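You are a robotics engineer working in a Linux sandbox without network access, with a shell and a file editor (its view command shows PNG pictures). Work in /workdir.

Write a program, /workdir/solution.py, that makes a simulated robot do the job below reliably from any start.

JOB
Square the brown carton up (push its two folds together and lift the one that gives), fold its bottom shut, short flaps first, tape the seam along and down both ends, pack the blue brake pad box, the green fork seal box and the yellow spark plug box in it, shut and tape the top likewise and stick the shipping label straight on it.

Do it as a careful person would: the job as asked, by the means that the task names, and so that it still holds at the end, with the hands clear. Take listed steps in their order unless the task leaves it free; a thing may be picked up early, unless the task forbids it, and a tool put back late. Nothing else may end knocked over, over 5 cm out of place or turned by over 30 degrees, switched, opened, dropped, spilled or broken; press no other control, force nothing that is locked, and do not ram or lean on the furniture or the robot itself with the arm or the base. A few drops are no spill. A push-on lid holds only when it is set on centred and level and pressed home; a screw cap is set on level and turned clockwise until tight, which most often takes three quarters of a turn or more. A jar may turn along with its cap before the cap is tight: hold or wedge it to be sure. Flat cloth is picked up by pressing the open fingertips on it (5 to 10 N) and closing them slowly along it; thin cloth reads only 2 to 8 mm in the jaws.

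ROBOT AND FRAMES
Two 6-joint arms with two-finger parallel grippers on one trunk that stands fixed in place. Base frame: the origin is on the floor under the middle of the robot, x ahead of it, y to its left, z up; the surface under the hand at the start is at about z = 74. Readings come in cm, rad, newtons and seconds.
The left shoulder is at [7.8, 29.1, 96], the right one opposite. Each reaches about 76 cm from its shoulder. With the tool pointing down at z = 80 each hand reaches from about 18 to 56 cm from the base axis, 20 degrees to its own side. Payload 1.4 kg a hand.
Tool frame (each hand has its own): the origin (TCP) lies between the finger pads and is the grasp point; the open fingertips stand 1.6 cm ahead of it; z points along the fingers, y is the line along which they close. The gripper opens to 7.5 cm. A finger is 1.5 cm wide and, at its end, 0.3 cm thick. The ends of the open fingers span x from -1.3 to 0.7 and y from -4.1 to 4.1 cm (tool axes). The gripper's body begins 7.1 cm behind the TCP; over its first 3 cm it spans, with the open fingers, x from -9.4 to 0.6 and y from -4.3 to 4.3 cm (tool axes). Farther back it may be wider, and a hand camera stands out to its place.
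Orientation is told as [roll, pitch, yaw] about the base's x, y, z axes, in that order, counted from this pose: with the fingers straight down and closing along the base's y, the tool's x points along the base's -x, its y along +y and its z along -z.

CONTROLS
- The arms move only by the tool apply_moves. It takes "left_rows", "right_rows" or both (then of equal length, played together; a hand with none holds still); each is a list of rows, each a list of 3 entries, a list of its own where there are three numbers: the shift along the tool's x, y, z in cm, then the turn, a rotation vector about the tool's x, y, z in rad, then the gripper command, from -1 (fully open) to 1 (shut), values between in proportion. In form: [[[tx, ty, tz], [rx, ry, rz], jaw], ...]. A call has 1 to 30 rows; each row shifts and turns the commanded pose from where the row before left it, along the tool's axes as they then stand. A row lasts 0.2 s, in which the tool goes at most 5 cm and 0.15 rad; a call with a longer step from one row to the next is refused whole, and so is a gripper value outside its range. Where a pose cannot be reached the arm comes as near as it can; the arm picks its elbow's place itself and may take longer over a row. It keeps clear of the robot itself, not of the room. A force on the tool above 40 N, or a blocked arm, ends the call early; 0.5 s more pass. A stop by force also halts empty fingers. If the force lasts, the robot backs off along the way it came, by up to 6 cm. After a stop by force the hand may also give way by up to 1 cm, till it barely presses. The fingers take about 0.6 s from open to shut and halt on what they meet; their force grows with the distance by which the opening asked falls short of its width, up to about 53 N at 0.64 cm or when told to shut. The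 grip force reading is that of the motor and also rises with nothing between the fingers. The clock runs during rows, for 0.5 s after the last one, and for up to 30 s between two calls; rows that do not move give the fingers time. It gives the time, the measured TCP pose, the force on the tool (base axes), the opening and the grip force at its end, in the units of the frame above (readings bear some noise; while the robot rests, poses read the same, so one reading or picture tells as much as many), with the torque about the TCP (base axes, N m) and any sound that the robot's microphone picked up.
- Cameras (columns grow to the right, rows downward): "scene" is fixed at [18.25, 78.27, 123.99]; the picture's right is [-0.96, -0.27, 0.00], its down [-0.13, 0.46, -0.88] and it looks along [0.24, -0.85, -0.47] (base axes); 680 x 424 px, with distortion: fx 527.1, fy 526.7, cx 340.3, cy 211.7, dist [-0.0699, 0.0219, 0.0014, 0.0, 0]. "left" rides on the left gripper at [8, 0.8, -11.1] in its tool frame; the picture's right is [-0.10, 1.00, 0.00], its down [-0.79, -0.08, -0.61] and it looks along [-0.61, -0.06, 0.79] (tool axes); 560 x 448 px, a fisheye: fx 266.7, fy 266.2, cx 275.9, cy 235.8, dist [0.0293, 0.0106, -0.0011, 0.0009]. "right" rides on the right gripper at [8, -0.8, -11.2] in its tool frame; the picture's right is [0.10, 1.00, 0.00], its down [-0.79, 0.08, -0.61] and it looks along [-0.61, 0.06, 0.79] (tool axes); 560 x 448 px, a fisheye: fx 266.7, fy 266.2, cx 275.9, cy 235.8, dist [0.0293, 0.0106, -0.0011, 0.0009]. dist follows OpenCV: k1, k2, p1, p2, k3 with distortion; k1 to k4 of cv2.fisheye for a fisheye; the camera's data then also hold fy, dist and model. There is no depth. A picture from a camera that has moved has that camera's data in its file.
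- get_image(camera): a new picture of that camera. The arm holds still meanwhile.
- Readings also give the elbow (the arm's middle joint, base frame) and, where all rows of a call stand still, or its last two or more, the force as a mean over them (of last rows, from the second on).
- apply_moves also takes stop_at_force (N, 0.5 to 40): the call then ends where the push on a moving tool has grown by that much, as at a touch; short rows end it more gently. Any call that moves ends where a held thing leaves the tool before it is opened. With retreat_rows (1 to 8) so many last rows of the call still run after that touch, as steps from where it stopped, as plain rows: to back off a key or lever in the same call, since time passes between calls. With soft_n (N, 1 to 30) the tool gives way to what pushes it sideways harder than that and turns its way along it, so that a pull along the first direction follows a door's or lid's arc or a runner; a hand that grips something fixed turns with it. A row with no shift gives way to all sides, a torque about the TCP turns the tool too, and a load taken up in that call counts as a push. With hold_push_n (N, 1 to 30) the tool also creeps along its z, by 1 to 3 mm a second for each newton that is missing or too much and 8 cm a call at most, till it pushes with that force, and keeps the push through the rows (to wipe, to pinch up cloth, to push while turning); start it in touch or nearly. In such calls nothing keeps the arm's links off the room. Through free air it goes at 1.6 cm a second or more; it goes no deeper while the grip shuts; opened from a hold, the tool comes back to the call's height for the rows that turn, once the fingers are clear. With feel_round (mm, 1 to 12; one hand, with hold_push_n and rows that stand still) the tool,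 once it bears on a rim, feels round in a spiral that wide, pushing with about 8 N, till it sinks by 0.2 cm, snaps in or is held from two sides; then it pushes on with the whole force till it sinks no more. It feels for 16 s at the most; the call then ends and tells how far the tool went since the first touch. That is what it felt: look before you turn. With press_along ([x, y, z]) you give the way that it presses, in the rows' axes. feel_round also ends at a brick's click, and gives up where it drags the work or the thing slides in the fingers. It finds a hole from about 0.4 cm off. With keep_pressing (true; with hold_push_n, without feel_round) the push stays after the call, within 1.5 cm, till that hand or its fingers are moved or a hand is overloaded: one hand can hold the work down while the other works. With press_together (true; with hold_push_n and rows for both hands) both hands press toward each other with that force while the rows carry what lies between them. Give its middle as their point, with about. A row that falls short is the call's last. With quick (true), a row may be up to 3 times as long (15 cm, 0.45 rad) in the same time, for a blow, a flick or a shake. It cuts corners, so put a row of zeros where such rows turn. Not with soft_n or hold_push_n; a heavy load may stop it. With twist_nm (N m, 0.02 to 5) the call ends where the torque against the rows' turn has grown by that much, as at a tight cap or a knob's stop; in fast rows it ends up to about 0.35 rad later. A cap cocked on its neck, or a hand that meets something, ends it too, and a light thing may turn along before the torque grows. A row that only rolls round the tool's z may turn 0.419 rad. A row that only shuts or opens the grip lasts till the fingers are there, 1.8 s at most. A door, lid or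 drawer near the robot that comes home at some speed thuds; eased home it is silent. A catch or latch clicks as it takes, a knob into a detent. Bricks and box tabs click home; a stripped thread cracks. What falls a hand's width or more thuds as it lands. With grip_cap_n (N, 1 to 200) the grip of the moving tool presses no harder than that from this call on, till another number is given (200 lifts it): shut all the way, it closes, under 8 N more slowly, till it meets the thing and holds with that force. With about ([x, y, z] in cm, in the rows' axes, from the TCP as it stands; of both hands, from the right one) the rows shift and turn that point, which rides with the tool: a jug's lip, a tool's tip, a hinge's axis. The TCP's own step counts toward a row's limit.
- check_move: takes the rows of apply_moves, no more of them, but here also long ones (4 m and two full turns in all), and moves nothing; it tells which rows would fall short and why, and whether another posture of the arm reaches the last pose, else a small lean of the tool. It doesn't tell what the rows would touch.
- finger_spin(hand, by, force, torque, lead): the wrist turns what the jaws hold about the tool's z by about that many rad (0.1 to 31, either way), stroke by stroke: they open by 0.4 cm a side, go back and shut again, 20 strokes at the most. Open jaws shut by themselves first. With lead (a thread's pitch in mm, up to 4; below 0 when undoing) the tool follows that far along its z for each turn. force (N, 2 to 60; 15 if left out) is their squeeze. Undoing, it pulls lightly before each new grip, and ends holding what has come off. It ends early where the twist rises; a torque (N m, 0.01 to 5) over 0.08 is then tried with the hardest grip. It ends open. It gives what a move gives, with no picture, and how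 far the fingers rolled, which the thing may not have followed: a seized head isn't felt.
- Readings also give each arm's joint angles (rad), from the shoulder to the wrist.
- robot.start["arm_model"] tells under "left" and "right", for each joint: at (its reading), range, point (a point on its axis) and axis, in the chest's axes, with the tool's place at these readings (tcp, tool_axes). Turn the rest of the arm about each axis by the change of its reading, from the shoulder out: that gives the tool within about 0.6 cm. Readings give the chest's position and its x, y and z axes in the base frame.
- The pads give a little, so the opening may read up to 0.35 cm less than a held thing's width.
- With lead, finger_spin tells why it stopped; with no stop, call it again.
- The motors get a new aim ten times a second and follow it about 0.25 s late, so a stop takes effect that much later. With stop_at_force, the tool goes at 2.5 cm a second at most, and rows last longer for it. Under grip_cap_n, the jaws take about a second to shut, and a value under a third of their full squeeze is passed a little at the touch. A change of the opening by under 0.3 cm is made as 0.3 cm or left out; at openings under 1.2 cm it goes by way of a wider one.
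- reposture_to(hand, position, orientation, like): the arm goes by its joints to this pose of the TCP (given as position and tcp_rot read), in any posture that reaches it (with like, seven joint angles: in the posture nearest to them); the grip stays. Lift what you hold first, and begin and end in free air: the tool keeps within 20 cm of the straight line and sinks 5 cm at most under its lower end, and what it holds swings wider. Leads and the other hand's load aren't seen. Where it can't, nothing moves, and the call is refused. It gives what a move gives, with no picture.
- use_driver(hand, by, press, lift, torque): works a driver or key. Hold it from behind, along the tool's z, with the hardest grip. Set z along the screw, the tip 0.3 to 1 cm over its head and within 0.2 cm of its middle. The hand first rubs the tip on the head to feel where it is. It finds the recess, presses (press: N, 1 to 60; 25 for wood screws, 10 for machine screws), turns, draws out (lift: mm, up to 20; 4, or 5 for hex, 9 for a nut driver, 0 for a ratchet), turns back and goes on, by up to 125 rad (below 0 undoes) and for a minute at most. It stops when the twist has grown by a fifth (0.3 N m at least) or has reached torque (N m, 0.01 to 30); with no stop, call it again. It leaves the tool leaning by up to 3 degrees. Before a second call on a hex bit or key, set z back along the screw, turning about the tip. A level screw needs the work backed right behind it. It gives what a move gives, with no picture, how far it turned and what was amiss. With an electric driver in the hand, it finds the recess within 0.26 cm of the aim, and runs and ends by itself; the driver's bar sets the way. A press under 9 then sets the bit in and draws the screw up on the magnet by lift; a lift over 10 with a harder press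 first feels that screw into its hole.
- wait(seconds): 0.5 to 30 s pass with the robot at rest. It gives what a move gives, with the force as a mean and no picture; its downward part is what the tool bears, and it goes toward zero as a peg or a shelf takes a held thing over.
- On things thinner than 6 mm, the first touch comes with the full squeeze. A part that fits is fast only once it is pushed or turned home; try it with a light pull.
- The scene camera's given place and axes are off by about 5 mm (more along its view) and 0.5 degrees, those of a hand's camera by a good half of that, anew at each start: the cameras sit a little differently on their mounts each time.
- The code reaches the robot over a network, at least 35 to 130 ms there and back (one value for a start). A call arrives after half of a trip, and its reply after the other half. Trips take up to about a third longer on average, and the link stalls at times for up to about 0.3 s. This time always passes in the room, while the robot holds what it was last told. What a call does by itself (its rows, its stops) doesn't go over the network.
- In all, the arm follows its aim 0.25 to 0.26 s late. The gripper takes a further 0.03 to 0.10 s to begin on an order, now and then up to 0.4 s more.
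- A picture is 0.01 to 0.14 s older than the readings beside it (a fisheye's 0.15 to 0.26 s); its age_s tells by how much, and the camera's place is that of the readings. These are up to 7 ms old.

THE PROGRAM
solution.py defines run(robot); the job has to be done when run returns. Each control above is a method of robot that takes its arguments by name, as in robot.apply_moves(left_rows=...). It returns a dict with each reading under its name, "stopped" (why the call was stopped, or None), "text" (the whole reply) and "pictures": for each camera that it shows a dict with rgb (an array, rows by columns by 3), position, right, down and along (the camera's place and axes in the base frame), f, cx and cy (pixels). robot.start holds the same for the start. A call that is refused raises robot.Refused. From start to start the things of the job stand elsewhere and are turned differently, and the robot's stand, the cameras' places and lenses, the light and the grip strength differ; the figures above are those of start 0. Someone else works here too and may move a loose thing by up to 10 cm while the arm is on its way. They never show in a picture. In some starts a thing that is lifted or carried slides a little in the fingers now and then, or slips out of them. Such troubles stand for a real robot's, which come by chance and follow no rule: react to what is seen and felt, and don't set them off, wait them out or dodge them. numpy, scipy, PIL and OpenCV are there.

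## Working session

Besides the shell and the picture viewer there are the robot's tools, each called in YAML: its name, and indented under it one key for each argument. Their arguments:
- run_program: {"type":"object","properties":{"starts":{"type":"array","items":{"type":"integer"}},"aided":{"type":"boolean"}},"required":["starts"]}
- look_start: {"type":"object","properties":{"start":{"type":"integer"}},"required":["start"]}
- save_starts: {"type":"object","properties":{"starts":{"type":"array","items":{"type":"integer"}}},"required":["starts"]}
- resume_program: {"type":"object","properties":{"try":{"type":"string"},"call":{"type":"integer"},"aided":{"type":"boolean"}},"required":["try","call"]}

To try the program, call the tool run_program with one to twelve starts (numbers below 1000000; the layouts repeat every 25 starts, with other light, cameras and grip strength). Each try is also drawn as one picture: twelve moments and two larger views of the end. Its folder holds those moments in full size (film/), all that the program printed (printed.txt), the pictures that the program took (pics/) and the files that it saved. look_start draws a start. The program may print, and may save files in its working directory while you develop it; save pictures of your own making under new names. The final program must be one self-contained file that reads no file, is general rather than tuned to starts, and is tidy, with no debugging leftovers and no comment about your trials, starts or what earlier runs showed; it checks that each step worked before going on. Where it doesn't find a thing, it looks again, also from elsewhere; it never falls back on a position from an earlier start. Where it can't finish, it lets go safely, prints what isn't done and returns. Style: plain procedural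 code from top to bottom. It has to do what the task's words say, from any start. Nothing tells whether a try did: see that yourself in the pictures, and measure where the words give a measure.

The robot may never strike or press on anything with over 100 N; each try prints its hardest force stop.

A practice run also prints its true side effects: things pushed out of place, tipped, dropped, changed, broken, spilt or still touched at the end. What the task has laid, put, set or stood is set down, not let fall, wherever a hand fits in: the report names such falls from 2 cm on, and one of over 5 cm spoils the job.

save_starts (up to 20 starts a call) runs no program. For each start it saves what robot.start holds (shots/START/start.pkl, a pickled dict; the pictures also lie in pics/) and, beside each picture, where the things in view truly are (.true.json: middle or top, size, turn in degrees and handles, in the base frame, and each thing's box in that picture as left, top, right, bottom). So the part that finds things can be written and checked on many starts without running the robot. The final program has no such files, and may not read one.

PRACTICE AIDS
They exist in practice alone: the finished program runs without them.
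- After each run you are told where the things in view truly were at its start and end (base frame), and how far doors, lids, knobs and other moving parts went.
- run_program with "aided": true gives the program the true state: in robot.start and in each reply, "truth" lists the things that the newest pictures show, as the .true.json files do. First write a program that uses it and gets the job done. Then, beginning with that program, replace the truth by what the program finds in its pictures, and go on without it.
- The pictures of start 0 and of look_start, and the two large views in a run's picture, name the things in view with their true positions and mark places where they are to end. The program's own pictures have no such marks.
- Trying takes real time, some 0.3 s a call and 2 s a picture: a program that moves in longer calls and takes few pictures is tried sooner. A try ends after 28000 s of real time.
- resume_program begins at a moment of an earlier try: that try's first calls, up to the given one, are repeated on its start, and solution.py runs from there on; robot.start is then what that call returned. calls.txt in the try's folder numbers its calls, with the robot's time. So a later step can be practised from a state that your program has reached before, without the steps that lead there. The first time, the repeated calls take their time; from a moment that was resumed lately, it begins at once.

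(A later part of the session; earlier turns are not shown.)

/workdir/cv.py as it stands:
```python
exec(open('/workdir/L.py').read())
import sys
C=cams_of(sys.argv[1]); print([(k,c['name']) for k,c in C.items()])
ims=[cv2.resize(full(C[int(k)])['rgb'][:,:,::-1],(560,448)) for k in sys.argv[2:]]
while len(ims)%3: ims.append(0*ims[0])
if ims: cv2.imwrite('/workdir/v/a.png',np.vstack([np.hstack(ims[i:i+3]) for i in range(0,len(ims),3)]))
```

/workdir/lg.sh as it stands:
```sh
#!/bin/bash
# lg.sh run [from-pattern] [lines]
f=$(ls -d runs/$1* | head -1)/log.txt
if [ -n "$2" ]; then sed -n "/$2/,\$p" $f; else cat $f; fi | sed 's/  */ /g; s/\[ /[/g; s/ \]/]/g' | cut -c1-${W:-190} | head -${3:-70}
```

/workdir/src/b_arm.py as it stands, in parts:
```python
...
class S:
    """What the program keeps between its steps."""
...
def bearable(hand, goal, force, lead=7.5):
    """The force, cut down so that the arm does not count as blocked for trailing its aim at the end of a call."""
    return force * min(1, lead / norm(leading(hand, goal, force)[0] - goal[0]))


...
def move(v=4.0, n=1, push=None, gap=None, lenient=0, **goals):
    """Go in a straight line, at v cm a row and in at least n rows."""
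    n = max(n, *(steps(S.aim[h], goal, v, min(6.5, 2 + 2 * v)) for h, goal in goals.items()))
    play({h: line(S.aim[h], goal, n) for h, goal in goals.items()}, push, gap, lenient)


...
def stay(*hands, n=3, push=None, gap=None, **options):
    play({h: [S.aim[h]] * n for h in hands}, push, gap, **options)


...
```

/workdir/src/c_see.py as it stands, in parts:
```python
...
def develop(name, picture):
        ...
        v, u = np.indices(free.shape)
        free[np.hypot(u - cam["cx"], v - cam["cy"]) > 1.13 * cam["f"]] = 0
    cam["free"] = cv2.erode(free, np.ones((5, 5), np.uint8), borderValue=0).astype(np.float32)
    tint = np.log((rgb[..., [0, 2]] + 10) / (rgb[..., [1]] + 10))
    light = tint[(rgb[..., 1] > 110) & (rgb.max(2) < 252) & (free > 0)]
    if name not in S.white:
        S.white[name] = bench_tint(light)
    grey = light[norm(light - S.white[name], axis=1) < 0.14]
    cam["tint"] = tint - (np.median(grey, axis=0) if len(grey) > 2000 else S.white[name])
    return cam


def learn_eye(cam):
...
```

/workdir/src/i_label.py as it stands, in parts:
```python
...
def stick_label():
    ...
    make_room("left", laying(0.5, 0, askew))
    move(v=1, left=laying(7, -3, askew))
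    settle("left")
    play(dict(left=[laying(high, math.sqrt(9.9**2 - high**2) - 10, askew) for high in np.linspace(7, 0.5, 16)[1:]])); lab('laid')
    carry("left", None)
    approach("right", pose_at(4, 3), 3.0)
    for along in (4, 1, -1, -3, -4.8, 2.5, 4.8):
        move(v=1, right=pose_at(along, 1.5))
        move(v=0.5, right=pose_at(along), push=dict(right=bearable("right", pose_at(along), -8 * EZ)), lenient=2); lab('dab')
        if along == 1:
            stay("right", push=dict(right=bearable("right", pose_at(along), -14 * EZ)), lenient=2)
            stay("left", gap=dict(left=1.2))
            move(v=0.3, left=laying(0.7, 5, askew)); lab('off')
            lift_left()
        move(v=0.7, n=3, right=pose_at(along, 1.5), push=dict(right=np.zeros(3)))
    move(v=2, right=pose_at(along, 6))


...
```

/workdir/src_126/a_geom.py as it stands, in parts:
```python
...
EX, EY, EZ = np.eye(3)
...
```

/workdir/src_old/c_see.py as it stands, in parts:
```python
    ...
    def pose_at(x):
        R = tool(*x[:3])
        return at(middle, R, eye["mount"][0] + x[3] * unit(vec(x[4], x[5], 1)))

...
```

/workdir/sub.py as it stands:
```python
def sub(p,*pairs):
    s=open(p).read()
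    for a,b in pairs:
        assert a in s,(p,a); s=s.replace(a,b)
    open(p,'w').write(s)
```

```bash
cd /workdir && python3 - <<'EOF'
from sub import sub
sub('src/c_see.py',
('''else S.white[name])
    return cam
''','''else S.white[name])
    cam["tint"][rgb[..., 1:].min(2) > 248] = 0
    return cam
'''))
sub('src/i_label.py',('move(v=0.5, right=pose_at(along), push=dict(right=bearable("right", pose_at(along), -8 * EZ)), lenient=2)','move(n=9, right=pose_at(along), push=dict(right=bearable("right", pose_at(along), -8 * EZ)), lenient=2)'),
('stay("right", push=dict(right=bearable("right", pose_at(along), -14 * EZ)), lenient=2)','stay("right", n=5, push=dict(right=bearable("right", pose_at(along), -14 * EZ)), lenient=2)'))
EOF
W=240 ./lg.sh 128_start414 "checkpoint folded" 50; cat src/g_tape.py
```

```text
checkpoint folded call 390
== tape 5.8
carton [0.02 0. -0.37 92.77 48.8 48.38] [0.93 0.59 0.95] [0.97 0.91 0.99] err [0.15 0.52 0.] spread 0.12 sq 88.0
gun 1 [59.28 -66.52 19.54] 0.84 0.74 0.97
gun again [-0.06 -0.38 -0.69] 0.7843137254901961
gun #405 [40.8, -27.3, 86.6] -55.0 90 bb=47 fb=47 lb=94 rb=94 ft=1 lw=88 R[40.1 -70. 78.3] e[-0. 0. -0.1] F[0 0 -6] g2.2 d4.8/7
 !! 407 ['0.6/1', '1.5/3'] heard: thud
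decide press the flaps shut [49.21] 1.0
 !! 408 ['12.5/22', '1.2/2'] stopped in row 1 (right hand): the held thing left the tool; the commanded pose is now the measured one
regain left True 0.0/0
regain right True 0.1/0
TROUBLE a move was stopped in row 1 (right hand): the held thing left the tool; the commanded pose is now the measured one
== tape 5.8
put #416 [39.5, -25.2, 86.6] -54.0 90 bb=47 fb=47 lb=94 rb=94 ft=1 lw=88 R[38.9 -69.9 74.] e[-1.3 0.1 -1.4] F[0 0 5] g0.0 d2.6/2
carton [-1.42 2.19 0.99 93.09 48.47 46.43] [0.86 0.76 0.9] [0.97 0.9 0.99] err [0.15 0.49 0.] spread 0.12 sq 88.0
gun 1 [49.44 -54.23 154.34] 0.58 0.33 0.0
gun -1 [46.65 -60.03 154.43] 0.58 0.5 0.33
decide turn the gun over [54.27 -53.91 347.69 -85.24 11.95 65.55 29.66] -1.64
TROUBLE there is no room to turn the gun over
== tape 5.8
carton [0.18 0.06 -1.15 92.72 48.3 47.13] [0.91 0.83 0.89] [0.93 0.93 0.99] err [0.33 0.55 0.] spread 0.08 sq 88.0
gun 1 [50. -53.87 153.61] 0.58 0.35 0.0
gun -1 [47.15 -59.62 153.66] 0.58 0.54 0.25
decide turn the gun over [53.77 -55.21 348.45 -85.8 10.45 65.17 19.5] -1.93
TROUBLE there is no room to turn the gun over
== tape 5.8
carton [-0.04 0.17 0.41 92.57 48.37 47.96] [0.92 0.56 0.94] [0.93 0.92 1.] err [0.29 0.72 0.] spread 0.06 sq 88.0
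decide clamp the carton [35. 0. 0. 25.] 1.0
decide clamp the carton [48.44 -3.59 1.47 17.67] 1.0
carton [-0.36 -0.1 0.54 93.34] [0.87 0.76 0.74] [0.96 0.98 0.98] err [-0.07 0.62 0.] spread 0.11 sq 88.0
clamp #458 [39.6, -25.3, 86.6] -54.0 90 bb=47 fb=47 lb=94 rb=94 ft=1 rt=1 lw=90 L[37.5 -7.8 89.2] e[-0. -0.1 0.4] F[-7 11 0] g7.3 d5.3/12 R[55.9 -31.8 89.3] e[0.3 0.1 -0.1] F[9 -8 -1] g7.4 d5.3/11
force 8.000000000000004
over #459 [40.9, -28.1, 87.4] -57.0 90 bb=47 fb=47 lb=94 rb=94 ft=1 rt=1 lw=92 L[39.6 -10.2 89.8] e[0. -0.1 0.] F[-8 10 -2] g7.3 d5.4/11 R[56.6 -35. 90.2] e[-0.2 -0.1 -0.3] F[1 -3 -1] g7.4 d4.7/13
down #460 [40.8, -28.0, 86.6] -57.0 90 bb=47 fb=47 lb=94 rb=94 ft=1 rt=1 lw=92 L[39.5 -10.1 89.2] e[-0. 0. 0.4] F[-7 8 2] g7.3 d4.7/11 R[56.7 -34.8 89.3] e[-0.2 0.1 -0.2] F[4 -6 3] g7.4 d4.9/12
free #462 [41.0, -28.1, 86.6] -57.0 90 bb=47 fb=47 lb=94 rb=94 ft=1 rt=1 lw=92 L[37.9 -7.5 88.6] e[0. 0.1 -0.2] F[2 -5 0] g7.4 d1.0/2 R[58.7 -37.6 89.4] e[0.1 -0.2 -0.] F[-5 4 -1] g7.5 d0.6/1
carton [0.03 -0.1 -1.71 88.02 48.41 47.59] [0.93 0.68 0.93] [0.96 0.93 0.99] err [0.14 0.53 0.] spread 0.06 sq 92.4
gun 1 [49.94 -53.89 153.25] 0.58 0.35 0.0
gun -1 [47.05 -59.63 153.31] 0.58 0.54 0.29
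decide turn the gun over [55.36 -59.1 345.23 -85.7 11.18 75.01 21.3] -1.88
TROUBLE there is no room to turn the gun over
FAILED taped there is no room to turn the gun over


# ---------------------------------------------------------------- the tape gun

# The gun is carried about in a grip from behind the handle, but taping needs the reverse grip.
HANDLE = vec(-19.5, 3.2, 0)
WORK_GRIP = (HANDLE, tool(180, -20))
GUN_POINTS = filled([corners(b) for b in GUN], 2.0)
ROLLER = 1.15
END = LONG / 2 + BOARD + ROLLER
BEAR, NONE = 2.4, (0, 0, 0)


def gripping(gun, grip, up=0.0):
    return within(gun, *grip[0]) + up * EZ, gun[1] @ grip[1]


def in_tool(grip, points):
    return (points - grip[0]) @ grip[1]


def handle_grip(point, pitch, rolled, side):
    """A grip on the handle. To reach far, the hand may lean aside, and then grips a little higher."""
    side = np.sign(side) * np.clip(abs(side) - 6, 0, 30)
    return point + EZ * abs(side) / 28, tool(0, pitch, rolled, side)


def note_gun(x, up=1):
    S.spot["gun"], S.room["gun"] = x, carried(upright(*x, GUN_HIGH), mirrored(GUN, up))
    return up


def seek_gun(x, y):
    """Look for the gun round a place, from elsewhere if need be. Tells which way up it lies."""
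    S.room.pop("gun", None)
    for turned, reach in ((0, 15), (30, 20), (-20, 24), (10, 30)):
        zone = corners(block((x - reach, x + reach), (y - 0.8 * reach, y + 0.8 * reach), (GUN_HIGH, GUN_HIGH)))
        found = find_gun(watch("right", zone, reach, 12 + reach, turned), around(x, y, reach + 18))
        if found:
            return note_gun(*found)
    raise Trouble("the tape gun was not found")


def locate_gun():
    """Find the gun again, and turn it over if it has fallen on its back."""
    for _ in range(3):
        if seek_gun(*within(upright(*S.spot["gun"], 0), -14, 3, 0)[:2]) > 0:
            return
        turn_gun_over()
    raise Trouble("the tape gun stays overturned")


def hold_gun(grip):
    S.grip = grip
    carry("right", "gun", in_tool(grip, GUN_POINTS), (4.5, in_tool(grip, vec(-13, 4.5, 0))))
    S.push["right"] = (S.push["right"][0], in_tool(grip, np.zeros(3)))


def grasp_gun(grip, force=200, up=1):
    approach("right", gripping(upright(*S.spot["gun"], GUN_HIGH), grip, 6), OPEN)
    x, share = fit_gun(look("right"), S.spot["gun"], up)
    log("gun again", x - S.spot["gun"], share)
    if share < 0.35:
        raise Trouble("the tape gun has moved")
    move(v=1, right=gripping(upright(*x, GUN_HIGH), grip))
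    settle("right")
    if not shut("right", force, 1.5, 2.8):
        raise Trouble("the tape gun's handle is not between the fingers")
    S.spot["gun"] = x
    S.spot.setdefault("home", x)
    del S.room["gun"]


def take_gun(grip):
    grasp_gun(grip)
    hold_gun(grip)
    move(v=1, right=shifted(S.aim["right"], 3 * EZ)); th('gun', ['right'])


def check_grip():
    """See by its red hub how far the gun has slid in the fingers."""
    cam, (p, R) = look("right"), pose("right")
    Q = R @ S.grip[1].T
    build = lambda x: (carried((p - Q @ (S.grip[0] + (x[0], 0, x[1])), Q), GUN_RED[1:]), [cam])
    x, shares = fit(build, (0, 0), np.zeros(2), (1, 1), [hued(cam, RED, 17)], (40, 25, 12, 6, 4, 4), 0.4)
    log("grip", x, shares)
    if shares[0] > 0.3:
        hold_gun((S.grip[0] + (x[0], 0, x[1]), S.grip[1]))
    if opening("right") < 1.5 or shares[0] <= 0.3 or np.any(np.abs(S.grip[0] - HANDLE) > (2.5, 1, 0.9)):
        raise Trouble("the tape gun has slipped in the fingers")


def release_gun(x):
    """Press the gun onto the bench at x, y and heading, and let go of it."""
    gun = upright(*x, GUN_HIGH)
    S.push["right"] = (np.zeros(3), S.load["right"][1])
    move(v=0.5, right=gripping(gun, S.grip), push=dict(right=-(S.load["right"][0] + 0.5) * EZ)); th('put', ['right'])
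    carry("right", None)
    S.push["right"] = (np.zeros(3), TIP)
    stay("right", n=5, gap=dict(right=OPEN))
    move(v=2, right=gripping(gun, S.grip, 6))
    note_gun(x)


def put_gun(x):
    travel("right", gripping(upright(*x, GUN_HIGH), S.grip, 3))
    settle("right")
    release_gun(x)


def move_gun(x):
    """Set the gun down at x, y and heading; if no grip serves for that, take it to its resting place first."""
    goal = x
    if not S.thing["right"]:
        locate_gun()
        blocks = surroundings("gun")
        for goal, rolled in ((x, 0), (x, 180), (S.spot["rest"], 0), (S.spot["rest"], 180)):
            grip = lambda p: handle_grip(HANDLE - np.clip(p[1], 0, 2) * EX, p[0], rolled, p[2])
            ways = list(itertools.product((upright(*S.spot["gun"], GUN_HIGH), upright(*goal, GUN_HIGH)), (6, 0)))
            p, worst = choose(lambda p: (ease("right", gripping(gun, grip(p), up), blocks, OPEN) for gun, up in ways), (20, 0, 0), (15, 1, 12)); log('take', rolled, p, worst)
            if worst > -0.3:
                break
        else:
            raise Trouble("there is no room to take the tape gun")
        take_gun(grip(p))
    put_gun(goal)
    locate_gun()
    if norm(S.spot["gun"][:2] - x[:2]) > 3 or abs(wrap(S.spot["gun"][2] - x[2])) > 8:
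        raise Trouble("the tape gun does not lie where it is wanted")


def gun_room(x, blocks):
    """How well the gun would lie at x, y and heading: on the bench, and clear of the blocks."""
    gun = upright(*x, GUN_HIGH)
    return min(*((corners(*carried(gun, GUN[:2])).min(0) - S.spot["corner"])[:2] / 2), clearance(gun[0] + GUN_POINTS @ gun[1].T, blocks).min() / 4)


def handle_at(x):
    """The gun's x, y and heading, from those of its handle."""
    return vec(*within(upright(*x, 0), *-HANDLE)[:2], x[2])


def gun_rest(flat):
    """A place for the gun out of the carton's way, where it can be taken in either grip."""
    base, blocks = lying(*flat, 2), surroundings("gun", "carton", "table")
    busy = [(within(base, 0, -18, 0), base[1], vec(14, 8, 9))] + [(*upright(*S.spot[k], TABLE), vec(17, 13, 9)) for k in ("work", "turning")]

    def judge(x):
        yield gun_room(handle_at(x), busy + blocks)
        for grip, up in itertools.product(((HANDLE, tool(0, 30)), WORK_GRIP), (0, 6)):
            yield ease("right", gripping(upright(*handle_at(x), GUN_HIGH), grip, up), blocks, OPEN)

    return handle_at(decide("set the gun down", judge, (flat[0] - 11, flat[1] - 50, 30), (5, 5, 15)))


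def turn_gun_over(length=26.0, steep=60, drag=8):
    """Take the overturned gun loosely by its handle's end and raise that till the gun hangs; grip hard, swing it on, and lay it down
    the right way up, dragging its nose. The numbers tell where its handle comes to lie, and how the hand stands at the start, the top and the end."""
    middle, yaw = within(upright(*S.spot["gun"], 0), -9, -HANDLE[1], 0), S.spot["gun"][2]
    rolled = 180 * (abs(wrap(yaw - heading(middle - (6, -30, 0)))) > 90)
    first = lambda x: handle_grip(vec(-length, -HANDLE[1], 0), x[3], rolled, x[4])

    def grip(x, angle, tilt=90 - steep):
        point = vec(drag * angle / steep - length * cos(angle), HANDLE[1], length * sin(angle))
        return point, tool(0, np.interp(angle, (0, steep), (x[6], x[5] + tilt)), 180 - rolled)

    def laying(x, *how, up=0.0):
        return gripping(upright(*handle_at(x[:3]), GUN_HIGH), grip(x, *how), up)

    def raising(x, angle):
        start, top = gripping(upright(*S.spot["gun"], GUN_HIGH), first(x)), laying(x, steep, 0, up=5.5)
        p, R = between(start, top, 1 - cos(angle))
        return vec(*p[:2], start[0][2] + (top[0][2] - start[0][2]) * sin(angle)), R

    blocks, things = surroundings("gun"), surroundings("gun", "table")

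    def judge(x):
        yield ease("right", raising(x, 90), blocks, 2.2)
        for ahead in (0, drag):
            yield gun_room(handle_at(x[:3]) + ahead * vec(cos(x[2]), sin(x[2]), 0), things) + 0.3
        for goal in (raising(x, 0), shifted(raising(x, 0), 6 * EZ), laying(x, 0), laying(x, 0, up=6)):
            yield ease("right", goal, blocks, OPEN)
        for goal in (raising(x, 35), raising(x, 65), laying(x, steep), laying(x, steep, up=5.5), laying(x, 30)):
            yield ease("right", goal, blocks, 2.2)

    yaw = max((yaw + 180 + d for d in (0, -45, 45)), key=lambda a: choose(judge, (*middle[:2], a, 0, 0, 0, 0), (7, 7, 25, 25, 12, 25, 25))[1])
    x = decide("turn the gun over", judge, (*middle[:2], yaw, 0, 0, 0, 0), (7, 7, 25, 25, 12, 25, 25))
    travel("left", PARK["left"])
    grasp_gun(first(x), 12, -1)
    S.grip = grip(x, 0)
    for load, angles in ((2.5, np.linspace(0, 65, 30)), (4.5, np.linspace(65, 90, 20))):
        carry("right", "gun", load=(load, np.zeros(3)))
        play(dict(right=[raising(x, angle) for angle in angles])); th('raised', ['right'])
    rest(2)
    stay("right", n=6, grip_cap_n=200)
    move(v=1, right=laying(x, steep, up=5.5))
    move(v=0.5, right=laying(x, steep)); th('tilted', ['right'])
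    carry("right", "gun", load=(0.5, np.zeros(3)))
    play(dict(right=[laying(x, angle) for angle in np.linspace(steep, 2, 45)])); th('laid', ['right'])
    release_gun(handle_at(x[:3]))


# ---------------------------------------------------------------- taping

def taping(along, high, lean):
    """The tool's pose with the roller's axis this far along the seam and this high over the carton's top.
    At the ends the roller turns to lie flat on the walls."""
    u, v = -EZ * cos(lean) - EY * sin(lean), EZ * sin(lean) - EY * cos(lean)
    skew = np.clip(88.5 - S.shape[0], -3.5, 2) * np.clip((abs(along) - 10.2) / 2, 0, 1)
    return world(gripping((along * EY + (TOP + high) * EZ, rot(EZ, skew) @ np.column_stack([u, v, np.cross(u, v)])), S.grip))


def roll(*legs):
    """Take the roller through legs (along, high, lean, force, rows). Where it presses, the left hand, if it is on the carton,
    bears down hard meanwhile. Gives the number of times that the tape was heard to pay out."""
    path, forces = [S.aim["right"]], [S.push["right"][0]]
    for along, high, lean, force, n in legs:
        path += line(path[-1], taping(along, high, lean), n)
        forces += list(np.linspace(forces[-1], way(*force), n + 1)[1:])
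    S.heard, light = [], S.push["left"][0]
    if np.any(light) and norm(forces, axis=1).max() > 3:
        hard = light * np.interp(range(len(path) + 7), (-1, 3, len(path) + 2, len(path) + 6), (1, BEAR, BEAR, 1))[:, None]
        play(dict(left=[S.aim["left"]], right=path[:1] * 3 + path + path[-1:] * 4),
             dict(left=hard, right=np.array(forces[:1] * 3 + forces + forces[-1:] * 4)), lenient=1)
    else:
        play(dict(right=path[1:]), dict(right=np.array(forces[1:])), lenient=1)
    G = world((np.zeros(3), np.eye(3)))[1]
    log('roll', legs[-1][:3], G.T @ miss("right"), np.round(G.T @ S.last['right_contact_force']), G.T @ miss("left"), truth().get('brown carton', {}).get('centre'), trail('left'))
    if "snap" in S.heard:
        raise Trouble("the tape parted too soon")
    return S.heard.count("rip")


def tape_end(side, lean, start, stop):
    """Roll the tape onto an end wall between two depths, and note by the roller where the wall then stands."""
    for force in (5.5, 7):
        roll((side * (END + 0.8), -start, lean, NONE, 4))
        settle("right")
        push, along = vec(0, -side * force, 0), side * END
        taken = roll((along, -start, lean, NONE, 2), (along, -start, lean, push, 3), (along, -stop, lean, push, 10), (along, -stop, lean, 2.2 * unit(push), 3))
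        note_carton(shifted(S.place, way(0, miss("right") @ way(0, 1, 0), 0)), S.shape)
        roll((along + side * 0.8, -stop, lean, NONE, 4))
        if taken:
            return
    raise Trouble("the tape does not take on an end of the carton")


def press_shut():
    """Press both long flaps down with the left hand astride the seam."""
    pose_at = lambda x, high: world(at(vec(0, 5, TOP + high), tool(-90, x[0]), TIP))
    blocks = surroundings("carton") + carton_with({FAR: 90, NEAR: 90})
    x = decide("press the flaps shut", lambda x: (ease("left", pose_at(x, high), blocks, OPEN, touching=True) for high in (0, 7)), (25,), (8,))
    approach("left", pose_at(x, 7), OPEN)
    confirm()
    move(v=1, left=pose_at(x, 3.8))
    force = bearable("left", pose_at(x, 0), -9 * EZ)
    move(v=0.4, left=pose_at(x, 1.5), gap=dict(left=6), push=dict(left=0.8 * force), lenient=2); th('p2', ['left'])
    play(dict(left=line(pose_at(x, 1.5), pose_at(x, 0), 4) + [pose_at(x, 0)] * 9), dict(left=np.outer(np.interp(range(13), (0, 4, 8, 11), (1, 1.7, 1.7, 1)), force)),
         dict(left=4.2), lenient=2); th('p3', ['left']); log('force', force)


def lift_left():
    stay("left", push=dict(left=np.zeros(3)))
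    move(v=1, left=shifted(S.aim["left"], 4 * EZ - S.aim["left"][1][:, 2]))
    travel("left", PARK["left"])


def steady(tail, lean):
    """Bear on the top beyond the seam with the flanks of the left fingers, leaving the left end free for the gun."""
    pose_at = lambda x, high=0: fingertips(world((vec(x[2], x[3], TOP + high), np.eye(3)))[0], EZ, tool(x[0], x[1]), 2.5)
    guns = [figure("right", taping(*a, lean)) for a in ((END + 1, -tail), (END + 1, ROLLER + 0.6), (END, -1), (9, ROLLER))]
    blocks = surroundings()

    def judge(x):
        yield (6.4 - x[2]) / 0.8
        yield (9.5 - x[3]) / 2
        yield (x[1] - 62) / 10
        for gun in guns:
            yield ease("left", pose_at(x), blocks, 2.5, gun, True)
            yield ease("left", leading("left", pose_at(x), -8 * BEAR * EZ), ROBOT, 2.5, [part[gun[2] != 1] for part in gun[:2]])
        yield ease("left", pose_at(x, 4), blocks, 2.5, mate("left"), True)

    x = decide("steady the carton", judge, (heading(way(0, -1, 0)) - 35, 76, 5.3, 7), (20, 8, 1, 3))
    approach("left", pose_at(x, 4), 2.5)
    confirm(2.5)
    move(v=0.5, left=pose_at(x), push=dict(left=bearable("left", pose_at(x), -9 * EZ)), lenient=2); th('steady')


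def tape(tail, lean=45):
    """Run the gun's roller up the right end, along the seam and down the left end, and pull away to part the tape."""
    if S.thing["right"]:
        put_gun(S.spot["rest"])
    to_work((FAR, NEAR))
    locate_gun()
    if min(ease("right", gripping(upright(*S.spot["gun"], GUN_HIGH), WORK_GRIP, up), surroundings("gun"), OPEN) for up in (0, 6)) < -0.3:
        move_gun(S.spot["rest"])
    take_gun(WORK_GRIP)
    travel("right", taping(-END - 4, -tail, 0))
    press_shut()
    check_grip()
    tape_end(-1, 0, tail, 1.2); th('end', ['left'])
    if miss("left")[2] > 1.3:
        raise Trouble("the long flaps do not shut")
    roll((-END - 0.8, ROLLER + 0.8, 0, NONE, 5), (-10, ROLLER + 0.8, 0, NONE, 6))
    settle("right")
    down = (0, 0, -6)
    if roll((-10, ROLLER, 0, down, 4), (-2.5, ROLLER, 0, down, 13)) < 2:
        raise Trouble("the tape does not take on the seam")
    note_flaps({FAR: 90, NEAR: 90})
    lift_left()
    roll((4, ROLLER, 25, down, 13)); th('top')
    steady(tail, lean)
    check_grip()
    if not roll((10.2, ROLLER, lean, down, 13), (10.2, ROLLER + 0.7, lean, NONE, 3)):
        raise Trouble("the tape does not take on the seam")
    roll((END + 0.8, ROLLER + 0.7, lean, NONE, 6))
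    tape_end(1, lean, 1.2, tail + 0.3); th('end')
    lift_left()
    S.heard = []
    move(v=1, right=taping(END + 10, 1 - tail, lean)); th('cut')
    if "snap" not in S.heard:
        raise Trouble("the tape was not heard to part")
    put_gun(S.spot["rest"])
    survey((FAR, NEAR))
    if min(S.shape[2][FAR], S.shape[2][NEAR]) < 80:
        raise Trouble("the tape does not hold the flaps shut")
    note_flaps({FAR: 90, NEAR: 90})
```

```bash
cd /workdir && ls -t dev | head -20 | tr '\n' ' '; ls -d runs/1[01][0-9]_* runs/12[0-5]_* | sed 's/runs\///' | tr '\n' ' '; for f in $(ls -t dev | head -6); do echo "== $f"; cat dev/$f | cut -c1-200 | head -24; done; cat mk.sh
```

```text
twist.py flip3.py flip2.py flip.py p1.py fric.py slow.py why2.py off.py sq2.py why.py peek.py e41.py e40.py e39.py e38.py e37.py e36.py e35.py e34.py 100_start213 101_start217 102_start217 103_start5 104_start302 104_start304 104_start305 104_start306 104_start310 104_start317 105_start307 105_start308 105_start311 105_start312 105_start314 105_start315 106_start307 107_start314 108_start314 109_start307 109_start308 109_start311 109_start312 109_start314 109_start315 110_start307 111_start312 112_start312 113_start312 114_start312 115_start312 116_start312 117_start312 118_start307 119_start307 120_start307 121_start307 122_start307 123_start307 124_start307 125_start307 == twist.py

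TW = [0.0]
def taping(along, high, lean):
    u, v = -EZ * cos(lean) - EY * sin(lean), EZ * sin(lean) - EY * cos(lean)
    return world(gripping((along * EY + (TOP + high) * EZ, rot(EZ, TW[0]) @ np.column_stack([u, v, np.cross(u, v)])), S.grip))


def run(robot):
    restore(robot)
    for h in HANDS: resync(h); S.lost.add(h); S.gap[h] = opening(h)
    S.gap['right'] = 0; del S.room['gun']
    hold_gun((HANDLE + (-0.46, 0, 0.22), WORK_GRIP[1])); regain(*HANDS)
    note_flaps({FAR: 90, NEAR: 90}); confirm(9); confirm(9)
    move(v=1, right=taping(END + 5, -1, 45)); travel('left', PARK['left'])
    travel('right', taping(4, ROLLER + 2, 25)); steady(5.8, 45); check_grip()
    travel('right', taping(END + 3, ROLLER + 2, 45))
    for tw in (3, 6, 9, 12, -6, -9, 0):
      with contextlib.suppress(Trouble):
        TW[0] = tw; log('TWIST', tw)
        move(v=1, right=taping(END + 0.8, -1.2, 45)); settle('right')
        check_grip()
        push = vec(0, -5.5, 0)
        n = roll((END, -1.2, 45, NONE, 2), (END, -1.2, 45, push, 3), (END, -6.1, 45, push, 10), (END, -6.1, 45, 2.2 * unit(push), 3), may_part=True)
        roll((END + 0.8, -6.1, 45, NONE, 4), may_part=True)
== flip3.py

def turn_gun_over(length=26.0, steep=60, drag=8):
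    """Take the overturned gun loosely by its handle's end and raise that till the gun hangs; grip hard, swing it on, and lay it down
    the right way up, dragging its nose. The numbers tell where its handle comes to lie, and how the hand stands at the start, the top and the end."""
    middle, yaw = within(upright(*S.spot["gun"], 0), -9, -HANDLE[1], 0), S.spot["gun"][2]
    rolled = 180 * (abs(wrap(yaw - heading(middle - (6, -30, 0)))) > 90)
    first = lambda x: handle_grip(vec(-length, -HANDLE[1], 0), x[3], rolled, x[4])

    def grip(x, angle, tilt=90 - steep):
        point = vec(drag * angle / steep - length * cos(angle), HANDLE[1], length * sin(angle))
        return point, tool(0, np.interp(angle, (0, steep), (x[6], x[5] + tilt)), 180 - rolled)

    def laying(x, *how, up=0.0):
        return gripping(upright(*handle_at(x[:3]), GUN_HIGH), grip(x, *how), up)

    def raising(x, angle):
        start, top = gripping(upright(*S.spot["gun"], GUN_HIGH), first(x)), laying(x, steep, 0, up=5.5)
        p, R = between(start, top, 1 - cos(angle))
        return vec(*p[:2], start[0][2] + (top[0][2] - start[0][2]) * sin(angle)), R

    blocks, things = surroundings("gun"), surroundings("gun", "table")

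    def judge(x):
        yield ease("right", raising(x, 90), blocks, 2.2)
== flip2.py

def spoil(length=26.5, steep=60):
    """Take the overturned gun loosely by its handle's end, raise that till the gun hangs, swing it on, and lay it down the right way up.
    The numbers are where its handle comes to lie, the hand's pitch at the start, the top and the end, and its lean at the start."""
    middle, yaw = within(upright(*S.spot["gun"], 0), -9, HANDLE[1], 0), S.spot["gun"][2]
    rolled = 180 * (abs(wrap(yaw - heading(middle - (6, -30, 0)))) > 90)
    first = lambda x: handle_grip(vec(-length, HANDLE[1], 0), x[3], rolled, x[6])
    grip = lambda angle, lean: (vec(-length * cos(angle), -HANDLE[1], length * sin(angle)), tool(0, lean, 180 - rolled))
    laying = lambda x, angle: gripping(upright(*handle_at(x[:3]), GUN_HIGH), grip(angle, np.interp(angle, (0, steep), (x[5], x[4] + 90 - steep))))
    top = lambda x: gripping(upright(*handle_at(x[:3]), GUN_HIGH), grip(steep, x[4]), 5)

    def raising(x, angle):
        start = gripping(upright(*S.spot["gun"], GUN_HIGH), first(x))
        p, R = between(start, top(x), 1 - cos(angle))
        return vec(*p[:2], start[0][2] + (top(x)[0][2] - start[0][2]) * sin(angle)), R

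    blocks, things = surroundings("gun"), surroundings("gun", "table")

    def judge(x):
        yield ease("right", top(x), blocks, 2.2)
        yield gun_room(handle_at(x[:3]), things)
        for goal in (raising(x, 0), shifted(raising(x, 0), 6 * EZ), laying(x, 0), shifted(laying(x, 0), 6 * EZ)):
            yield ease("right", goal, blocks, OPEN)
        for goal in (raising(x, 35), raising(x, 65), laying(x, steep), shifted(laying(x, steep), 5 * EZ), laying(x, 30)):
== flip.py

def run(robot):
    restore(robot); S.spot.setdefault('corner', S.spot['flat'] - (15, 63, 0))
    for h in HANDS: resync(h); S.lost.add(h); S.gap[h] = opening(h)
    S.spot['gun'] = vec(*where('right')[:2], 0); del S.room['gun']
    try:
        attempt(tape, 5.8, tries=2)
    except Trouble as t:
        log('FAILED', t)
== p1.py

NAMES = 'ready square stand folded taped upright blue green yellow topfolded toptaped label home'.split()


def run(robot):
    todo = dict(zip(NAMES, [s for _, s in JOB] + [tidy_up])); names = NAMES
    if 'CHECKPOINT' in globals():
        restore(robot); S.spot.setdefault('corner', S.spot['flat'] - (15, 63, 0)); names = names[names.index(FROM) + 1:]
    else:
        begin(Counter(robot))
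    for name in names:
        try:
            todo[name]()
        except Trouble as t:
            log('FAILED', name, t); print('FAILED', name, t); return
        checkpoint(name)
        if name == globals().get('STOP'): return
== fric.py

def run(robot):
    restore(robot)
    to_work()
    fixed = surroundings("carton")
    blocks_at = lambda angle: fixed + carton_with({RIGHT: max(angle, 0)})
    right = plan_astride(RIGHT, (40, -15), blocks_at, lambda a: None)
    approach("right", right(-15), 1.5, TIP + 2 * EY)
    def left(angle, pitch, roll, gap, r, lat=0.0):
        out = EZ * sin(angle) - hinge(LEFT)[1] * cos(angle)
        place = on_short_flap(LEFT, r, angle) + out * BOARD / 2 + lat * EX
        R = tool(-85, pitch, roll)
        if gap < 0: return world(at(place, R, TIP + EY * gap / 2 * np.sign(R[2, 1])))
        return world(fingertips(place, out, R, gap))
    for tag, pitch, roll, gap, r in (('pad60', 60, 90, -3.5, 5.8), ('pad45', 45, 90, -3.5, 5.8), ('open', 80, 0, 4, 5.8), ('shut45', 45, 0, 0, 5.8), ('shut', 77, 61, 0, 5.8)):
        survey()
        right = plan_astride(RIGHT, (40, -15), blocks_at, lambda a: None)
        approach("right", right(-15), 1.5, TIP + 2 * EY)
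        L = lambda a, lat=0.0: left(a, pitch, roll, gap, r, lat)
        approach("left", L(-15), abs(gap))
        F = {h: 2.5 * way(*hinge(f)[1]) for h, f in (('left', LEFT), ('right', RIGHT))}
        move(n=6, left=L(0), right=right(0), push=F); move(n=4, left=L(5), right=right(5)); th(tag, ['left'])
        for lat in (0.7, 1.4, 2.1, 1.0, 0):
            move(n=3, left=L(5, lat)); th(' %.1f' % lat, ['left'])
#!/bin/bash
# mk.sh [-c checkpoint.pkl] files...
ck=""; if [ "$1" = "-c" ]; then ck=$2; shift 2; fi
cat src/[a-y]_*.py src/z_dev.py > solution.py
if [ -n "$ck" ]; then echo "CHECKPOINT = '$(base64 -w0 $ck)'" >> solution.py; python3 -c "import pickle;print('resume at call',pickle.load(open('$ck','rb'))[0])"; fi
cat "$@" >> solution.py; python3 -m py_compile solution.py
```

```bash
cd /workdir && cat src/c_plan.py; W=200 ./lg.sh 126_start334 "checkpoint folded" 16
```

```text
# ---------------------------------------------------------------- planning

ROBOT = [block((-15, 15.5), (-40, 40), (60, 89)), block((-8, 5), (-5, 5), (89, 170))]
SHOULDER = {"left": block((3, 9), (27, 33), (89, 98)), "right": block((3, 9), (-33, -27), (89, 98))}
PARK = {"left": (vec(27, 36, 100), tool(15, 15)), "right": (vec(27, -44, 100), tool(-25, 15))}


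def filled(parts, step):
    """Points all through convex sets of points."""
    points = np.vstack([np.linspace(a, b, int(norm(b - a) / 0.7) + 2) for part in parts for i, a in enumerate(part) for b in part[:i]])
    return points[np.unique(np.round(points / step), axis=0, return_index=True)[1]]


@functools.lru_cache(None)
def skin(gap):
    """Points all over the hand, in the tool's axes."""
    parts = hand_parts((np.zeros(3), np.eye(3)), gap)
    return np.vstack([filled(parts[:2], 1.3), filled(parts[2:], 2.0), *parts])


def figure(hand, goal, gap=None):
    """Points of the arm and the hand (as it is, or empty at this opening); the thickness at each; the room wanted round each;
    the margin to the joints' limits."""
    q, margin = solve(hand, goal)
    knees = skeleton(hand, q)
    gap, held = (max(S.gap[hand], opening(hand) * bool(S.thing[hand])), S.held[hand]) if gap is None else (gap, S.held[hand][:0])
    own = np.vstack([skin(round(gap, 1)), held])
    arm = np.vstack([np.linspace(a, b, n) for a, b, n in zip(knees, knees[1:], (9, 2, 9, 3, 2))])
    wanted = np.r_[np.clip((1.6 - own[:, 2]) / 7, 0.25, 1.5), np.full(len(arm), 2.0)]
    wanted[len(own) - len(held):len(own)] = 1.0
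    return np.vstack([goal[0] + own @ goal[1].T, arm]), np.r_[np.zeros(len(own)), np.full(len(arm), 4.0)], wanted, margin


def other(hand):
    return HANDS[hand == "left"]


def surroundings(*but):
    return ROBOT + [b for name, blocks in S.room.items() if name not in but for b in blocks]


def ease(hand, goal, blocks, gap=None, beside=None, touching=False, berth=0.0):
    """How freely the arm stands at a pose: 1 or more is ample, below 0 it is out of reach or hits something.
    Where it is touching, the fingertips do not count. Where it is only passing, with a berth, the joints' limits do not."""
    points, thick, wanted, margin = figure(hand, goal, gap)
    if margin < 0.03:
        return (margin - 0.03) * 10 - 1
    keep = wanted > 0.25 if touching else wanted > 0
    points, thick, wanted = points[keep], thick[keep], np.maximum(wanted[keep], berth)
    near = [b for b in blocks if norm(b[0] - goal[0]) < norm(b[2]) + 45] or ROBOT
    free = min(((clearance(points, near) - thick) / wanted).min(), (margin - 0.03) / 0.22 + 9 * (berth > 0),
               (clearance(points[thick == 0], [SHOULDER[hand]]).min() - 3.5) / 2.5)
    if beside is not None:
        mine, theirs = ((np.arange(len(t)) % 2 == 0) | (t > 0) for t in (thick, beside[1]))
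        gaps = cdist(points[mine], beside[0][theirs]) - 1.5 * (thick[mine, None] + beside[1][theirs])
        free = min(free, gaps.min() / 2.5)
    return free


def choose(judge, middle, spread, tries=400, dear=0.1):
    """The numbers near middle for which the worst of the eases that judge yields is best, and that ease."""
    middle, spread, rng = np.array(middle, float), np.array(spread, float), np.random.default_rng(0)
    best, worth, worst = middle, -np.inf, None
    for k in range(tries):
        noise = spread * rng.normal(size=middle.shape) * (k > 0)
        x = middle + noise if k < tries / 3 else best + noise * 0.08 ** (k / tries) * (rng.random(middle.shape) < 0.6)
        cost, low = dear * np.mean(((x - middle) / spread) ** 2), 1.0
        for value in judge(x) if low - cost > worth else ():
            low = min(low, value)
            if low - cost <= worth:
                break
        if low - cost > worth:
            best, worth, worst = x, low - cost, low
    return best, worst


def decide(what, judge, middle, spread, least=-0.3):
    x, worst = choose(judge, middle, spread)
    log("decide", what, x, round(float(worst), 2))
    if worst < least:
        raise Trouble(f"there is no room to {what}")
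    return x


def mate(hand):
    return figure(other(hand), S.aim[other(hand)])


def plan(what, hand, pose_at, keys, blocks_at, gap_at, seeds, spread, beside_at=None):
    """Plan how a hand goes through pose_at(numbers, t), with numbers chosen at the keys of t, the first key first.
    The search begins at each of the seeds. Gives route(t)."""
    spread, (blocks_at, beside_at) = np.array(spread, float), map(functools.lru_cache(None), (blocks_at, beside_at or (lambda t: mate(hand))))
    free = lambda x, t: ease(hand, pose_at(x, t), blocks_at(t), gap_at(t), beside_at(t), touching=True)
    low, found = -np.inf, None
    for first in sorted((choose(lambda x: [free(x, keys[0])], seed, spread, 200) for seed in seeds), key=lambda f: -f[1]):
        chosen, worst = {}, 1.0
        for t in keys:
            near = min(chosen, key=lambda k: abs(k - t), default=t)
            start = chosen.get(near, first[0])
            chosen[t], value = choose(lambda x: (free(*a) for a in ((x, t), ((x + start) / 2, (t + near) / 2))), start, spread / 1.5, 300)
            worst = min(worst, value)
        low, found = max((low, found), (worst, chosen), key=lambda f: f[0])
        if low > 0.7:
            break
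    log("plan", what, round(float(low), 2), *[f"{t:.0f}:{found[t].round().astype(int).tolist()}" for t in sorted(found)])
    if low < -0.2:
        raise Trouble(f"there is no room to {what}")
    ts = sorted(found)
    return lambda t: pose_at(vec(*(np.interp(t, ts, column) for column in np.array([found[k] for k in ts]).T)), t)


def leaning(x):
    """Tool axes from a tilt about x, a tilt about y and a heading."""
    return turn((x[0], x[1], 0)) @ tool(x[2])


def outward(hand, place, pitch, *more, spins=(0, 90, -90)):
    """Seeds for leaning that point a hand away from its shoulder."""
    yaw = heading(place - (6, 30 * side_of(hand), 0))
    return [vec(pitch * sin(yaw), -pitch * cos(yaw), yaw + spin, *more) for spin in spins]


def find_way(free, q0, q1, enough):
    """Joint angles that lead from q0 to q1 with each measure of free(q) enough, or near the ends no less than there; or None."""
    e0, e1 = free(q0) - 0.05, free(q1) - 0.05
    fits = lambda q: np.all(free(q) >= np.minimum(enough, np.minimum(e0 + 3 * np.abs(q - q0).max(), e1 + 3 * np.abs(q - q1).max())))

    def clear(a, b):
        n = int(np.abs(b - a).max() / 0.06) + 2
        return all(fits(a + (b - a) * t) for t in sorted(np.arange(1, n) / n, key=lambda t: (t * 7.3) % 1))

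    if clear(q0, q1):
        return [q0, q1]
    rng, trees = np.random.default_rng(0), ([[q0]], [[q1]])
    for k in range(1200):
        mine, theirs = trees[k % 2], trees[1 - k % 2]
        branch = mine[rng.integers(len(mine))]
        q = branch[-1] + rng.normal(size=6) * vec(0.2, 0.3, 0.25, 0.3, 0.3, 0.5) * rng.uniform(0.3, 1.6)
        if np.all((q > LIMITS[:, 0] + 0.1) & (q < LIMITS[:, 1] - 0.1)) and q[2] > CRANK + 0.3 and free(q).min() > enough and clear(branch[-1], q):
            mine.append(branch + [q])
            near = min(theirs, key=lambda b: norm(b[-1] - q))
            if clear(q, near[-1]):
                way = (mine[-1] + near[::-1])[::1 - 2 * (k % 2)]
                for i in range(len(way) - 2, 0, -1):
                    if clear(way[i - 1], way[i + 1]):
                        del way[i]
                return way
    return None


def travel(hand, goal, gap=None):
    """Go through free air to a pose, round whatever stands in the way: by a wide berth if there is room for one."""
    blocks, beside = surroundings(), mate(hand)
    q0, (q1, margin) = solve(hand, S.aim[hand])[0], solve(hand, goal)
    if margin < 0.01:
        log("REACH", hand, q1, goal[0])
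        raise Trouble(f"a place is out of the {hand} hand's reach")
    for berths, enough in (((0.25, 2.5), 1.15), ((0.25, 1.2), 1.15), ((0.25,), 0.5)):
        free = lambda q: vec(*(min(ease(hand, calibrated(hand, q, S.cal[hand]), blocks, g, beside, berth=b) for g in {None, gap}) for b in berths))
        way = find_way(free, q0, q1, enough)
        if way:
            break
        log('   no way', hand, berths, free(q0), free(q1))
    else:
        raise Trouble(f"the {hand} hand finds no free way")
    path = [calibrated(hand, q, S.cal[hand]) for a, b in zip(way, way[1:])
            for q in np.linspace(a, b, int(np.abs(b - a).max() / 0.075) + 3)[1:]]
    play({hand: path + [goal]}, gap=None if gap is None else {hand: gap})
    regain(hand)


def make_room(hand, *goals):
    """Park the other hand if it is in the way of these poses."""
    if min(ease(hand, goal, ROBOT, OPEN, mate(hand)) - ease(hand, goal, ROBOT, OPEN) for goal in goals) < -0.01:
        travel(other(hand), PARK[other(hand)])


def approach(hand, goal, gap=None, point=TIP):
    """Travel to a pose and come to rest there, ready to push with a point of the tool."""
    travel(hand, goal, gap)
    S.push[hand] = (np.zeros(3), point)
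    settle(hand)


def empty_hands():
    """The hands that carry nothing, the one that reaches farther across first."""
    return sorted((hand for hand in HANDS if not S.thing[hand]), key=lambda hand: side_of(hand) * (S.aim[hand][0][1] + 15))


def let_go():
    """Where a hand is near something: stop pushing, open it if it carries nothing, and draw it back a little."""
    near = [hand for hand in HANDS if np.any(S.push[hand][0]) or ease(hand, pose(hand), surroundings()[len(ROBOT):], berth=5) < 1]
    for hand in sorted(near, key=opening, reverse=True):
        with contextlib.suppress(Trouble):
            p, R = pose(hand)
            move(n=4, push={hand: np.zeros(3)}, gap={} if S.thing[hand] else {hand: min(OPEN, opening(hand) + 2)}, **{hand: (p, R)})
            ways = [(p + far * unit(way), R) for far in (5, 2.5) for way in (-R[:, 2], EZ - R[:, 2], EZ, EZ - EX)]
            move(v=1, **{hand: max(ways, key=lambda goal: min(0.3, ease(hand, goal, surroundings("carton"), None, mate(hand), berth=0.25)))})


def attempt(step, *args, tries=4):
    """Do a step; where it goes wrong, let go and begin it afresh."""
    for left in reversed(range(tries)):
        try:
            log("==", step.__name__, *[a for a in args if np.ndim(a) == 0] if not any(isinstance(a, tuple) for a in args) else "")
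            return step(*args)
        except Trouble as trouble:
            log("TROUBLE", trouble)
            let_go()
            if not left:
                raise
            for hand in empty_hands() if left < tries - 1 else ():
                with contextlib.suppress(Trouble):
                    travel(hand, PARK[hand])


def foremost(normal, R, gap=0.0):
    """The point of the fingertips that first meets a face (tool axes)."""
    corners = TIP + np.array([(x, y * (gap / 2 + 0.3), 0) for x in (-0.8, 0.8) for y in (-1, 1)])
    heights = corners @ R.T @ normal
    weights = np.exp((heights.min() - heights) / 0.15)
    return weights @ corners / weights.sum()


def fingertips(place, normal, R, gap=0.0):
    """The pose in which the fingertips touch a face at a place."""
    return at(place, R, foremost(normal, R, gap))
checkpoint folded call 364
== tape 5.8
carton [0.05 0.05 -0.02 91.91 48.03 47.68] [0.91 0.57 0.93] [0.97 0.93 0.99] err [-0.36 0.93 0.] spread 0.09 sq 87.9
gun 1 [55.96 -56.1 28.96] 0.77 0.8 0.95
gun again [0.04 -0.34 0.07] 0.9166666666666666
gun #379 [39.4, -27.7, 86.6] -57.0 90 bb=47 fb=47 lb=95 rb=95 ft=1 lw=88 R[38. -63.3 78.4] e[0.3 -0.3 0.] F[0 0 -6] g2.2 d3.9/6
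 !! 380 ['1.1/2', '46.8/169'] stopped in row 6 (right hand): the held thing left the tool; the commanded pose is now the measured one
regain left True 0.0/0
regain right True 0.1/0
TROUBLE a move was stopped in row 6 (right hand): the held thing left the tool; the commanded pose is now the measured one
== tape 5.8
carton [-0.03 -0.01 -0.04 91.88 48.1 48.42] [0.88 0.53 0.95] [0.98 0.93 1.] err [-0.39 0.92 0.] spread 0.09 sq 87.9
gun 1 [55.33 -61.78 36.21] 0.54 0.72 0.96
gun 1 [55.62 -61.98 35.01] 0.71 0.8 0.96
take 0 [20.17 -0.01 -9.77] 0.9995783552623637
gun again [0.21 0.23 0.54] 0.7258064516129032
```

```bash
cd /workdir && sed -n '404,410p' runs/128_start414/calls.txt | cut -c1-260; sed -n '378,382p' runs/126_start334/calls.txt | cut -c1-200; grep -h -B2 "left the tool" runs/1[0-2]*/log.txt | grep -v "^--" | grep -B2 "left the tool" | grep -A2 "^gun #\|^lift\|^up \|^put" | sed 's/  */ /g; s/\[ /[/g' | sed 's/\] -.*R\[/] R[/' | cut -c1-130 | head -30; sed -n 1,60p src/z_dev.py | cut -c1-220
```

```text
404 747.1 s apply_moves
405 748.5 s apply_moves
406 755.4 s apply_moves
407 759.6 s apply_moves
408 760.9 s apply_moves
409 761.7 s reposture_to
410 762.5 s reposture_to
378 732.9 s apply_moves
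379 734.3 s apply_moves
380 736.9 s apply_moves
381 737.7 s reposture_to
382 738.4 s reposture_to


# ---- development helpers
import pickle, base64
np.set_printoptions(precision=2, suppress=True, linewidth=190)


def log(*a):
    with open('log.txt', 'a') as f:
        print(*a, file=f)


class Counter:
    def __init__(s, robot, n=0):
        s.r, s.n, s.start, s.Refused = robot, n, robot.start, robot.Refused
    def __getattr__(s, k):
        f = getattr(s.r, k)
        def g(*a, **kw):
            s.n += 1
            return f(*a, **kw)
        return g


def trail(h):
    return '%.1f/%.0f' % (norm(S.cmd[h][0] - reading(h)[0]), norm(turn_of(S.cmd[h][1].T @ reading(h)[1])))


def log_reply():
    t = [l for l in S.last['text'].split('\n') if not re.match(r'(left_|right_|time|chest|truth|left joints allow|right joints allow)', l) and l.strip()]
    t = [l for l in t if not l.startswith('stops so far')]
    if t or S.last['stopped']:
        log('   !!', getattr(S.robot, 'n', ''), [trail(h) for h in HANDS], ' | '.join(t)[:220])


def truth(reply=None):
    return {t["name"].replace('brown carton ', ''): t for t in (reply or S.last).get("truth", [])}


def th(tag, hands=HANDS, point=TIP):
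    T = truth()
    c = T.get('brown carton') or dict(centre=0, yaw=0, tilt=0)
    ab = lambda k: ''.join(w[0] for w in k.split())[:2]
    log(f'{tag:7s}#{getattr(S.robot, "n", "")}', c['centre'], c['yaw'], c['tilt'], ' '.join(f"{ab(k)}={t['now']:.0f}" for k, t in sorted(T.items(), key=lambda k: k[0].split()[::-1]) if 'now' in t and abs(t['now']) > 0.6 
        *[f"{h[0].upper()}{where(h, point).round(1)} e{(where(h, point) - S.aim[h][0] - S.aim[h][1] @ point).round(1)} F{np.round(S.last[h + '_contact_force']).astype(int)} g{opening(h):.1f} d{trail(h)}" for h in hands])
    return (T.get('left wall') or T.get('right wall') or {}).get('now')


def checkpoint(name, **extra):
    st = {k: v for k, v in vars(S).items() if not k.startswith('__') and k not in ('robot', 'last')}
    pickle.dump((S.robot.n, st, extra), open(f'ck_{name}.pkl', 'wb'))
    log('checkpoint', name, 'call', S.robot.n)


def restore(robot):
    n, st, extra = pickle.loads(base64.b64decode(CHECKPOINT))
    for k, v in st.items():
        setattr(S, k, v)
    S.robot, S.last = Counter(robot, n), robot.start
    return extra
```

```bash
cd /workdir && python3 cv.py 128_start414 | tr -d "'" | grep -o "([0-9]*, [a-z]*)" | tail -22 | tr '\n' ' '; python3 cv.py 128_start414 424 428 472 >/dev/null 2>&1; sed -n 1,80p dev/flip2.py | tail -32 | cut -c1-200; ls runs/12[2-5]*/
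```

```text
(395, left) (396, right) (399, right) (401, right) (422, scene) (423, left) (424, right) (427, right) (433, scene) (434, left) (435, right) (438, right) (444, scene) (445, left) (446, right) (452, scene) (453, left) (454, right) (467, scene) (468, left) (469, right) (472, right)         yield gun_room(handle_at(x[:3]), things)
        for goal in (raising(x, 0), shifted(raising(x, 0), 6 * EZ), laying(x, 0), shifted(laying(x, 0), 6 * EZ)):
            yield ease("right", goal, blocks, OPEN)
        for goal in (raising(x, 35), raising(x, 65), laying(x, steep), shifted(laying(x, steep), 5 * EZ), laying(x, 30)):
            yield ease("right", goal, blocks, 2.2)

    x = decide("turn the gun over", judge, (*middle[:2], yaw + 180, 0, 0, 0, 0), (6, 6, 35, 25, 25, 25, 12))
    travel("left", PARK["left"])
    grasp_gun(first(x), 12, 1)
    S.grip = grip(0, x[5])
    carry("right", "gun", load=(2.5, np.zeros(3)))
    play(dict(right=[raising(x, angle) for angle in np.linspace(0, 65, 30)])); th('raised', ['right']); shot('scene', 'raised0')
    carry("right", "gun", load=(4.5, np.zeros(3)))
    play(dict(right=[raising(x, angle) for angle in np.linspace(65, 90, 20)]))
    rest(2); th('hangs', ['right']); shot('right', 'hangs0')
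    stay("right", n=6, grip_cap_n=200)
    move(v=1, right=shifted(laying(x, steep), 5 * EZ))
    move(v=0.5, right=laying(x, steep)); th('tilted', ['right']); shot('right', 'tilted0')
    carry("right", "gun", load=(2.5, np.zeros(3)))
    stay("right", n=6, grip_cap_n=12)
    play(dict(right=[laying(x, angle) for angle in np.linspace(steep, 2, 30)])); th('laid', ['right'])
    release_gun(handle_at(x[:3]))



def run(robot):
    restore(robot); S.spot.setdefault('corner', S.spot['flat'] - (15, 63, 0))
    try:
        locate_gun(); spoil(); checkpoint('spoilt')
        attempt(tape, 5.8, tries=2)
    except Trouble as t:
        log('FAILED', t)
runs/122_start307/:
calls.txt
cams.pkl
film
film.png
log.txt
p_hangs.pkl
p_hangs.png
p_l0.pkl
p_l0.png
p_raised.pkl
p_raised.png
p_tilted.pkl
p_tilted.png
pics
printed.txt
solution.py

runs/123_start307/:
calls.txt
cams.pkl
film
film.png
log.txt
p_l0.pkl
p_l0.png
p_l1.pkl
p_l1.png
p_l2.pkl
p_l2.png
p_l3.pkl
p_l3.png
p_tilted.pkl
p_tilted.png
pics
printed.txt
solution.py

runs/124_start307/:
calls.txt
cams.pkl
film
film.png
log.txt
p_x.pkl
p_x.png
pics
printed.txt
solution.py

runs/125_start307/:
calls.txt
cams.pkl
film
film.png
log.txt
pics
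printed.txt
solution.py
```

```bash
cd /workdir && python3 cv.py 128_start414 399 427 422 >/dev/null 2>&1
```

```text
(no output)
```

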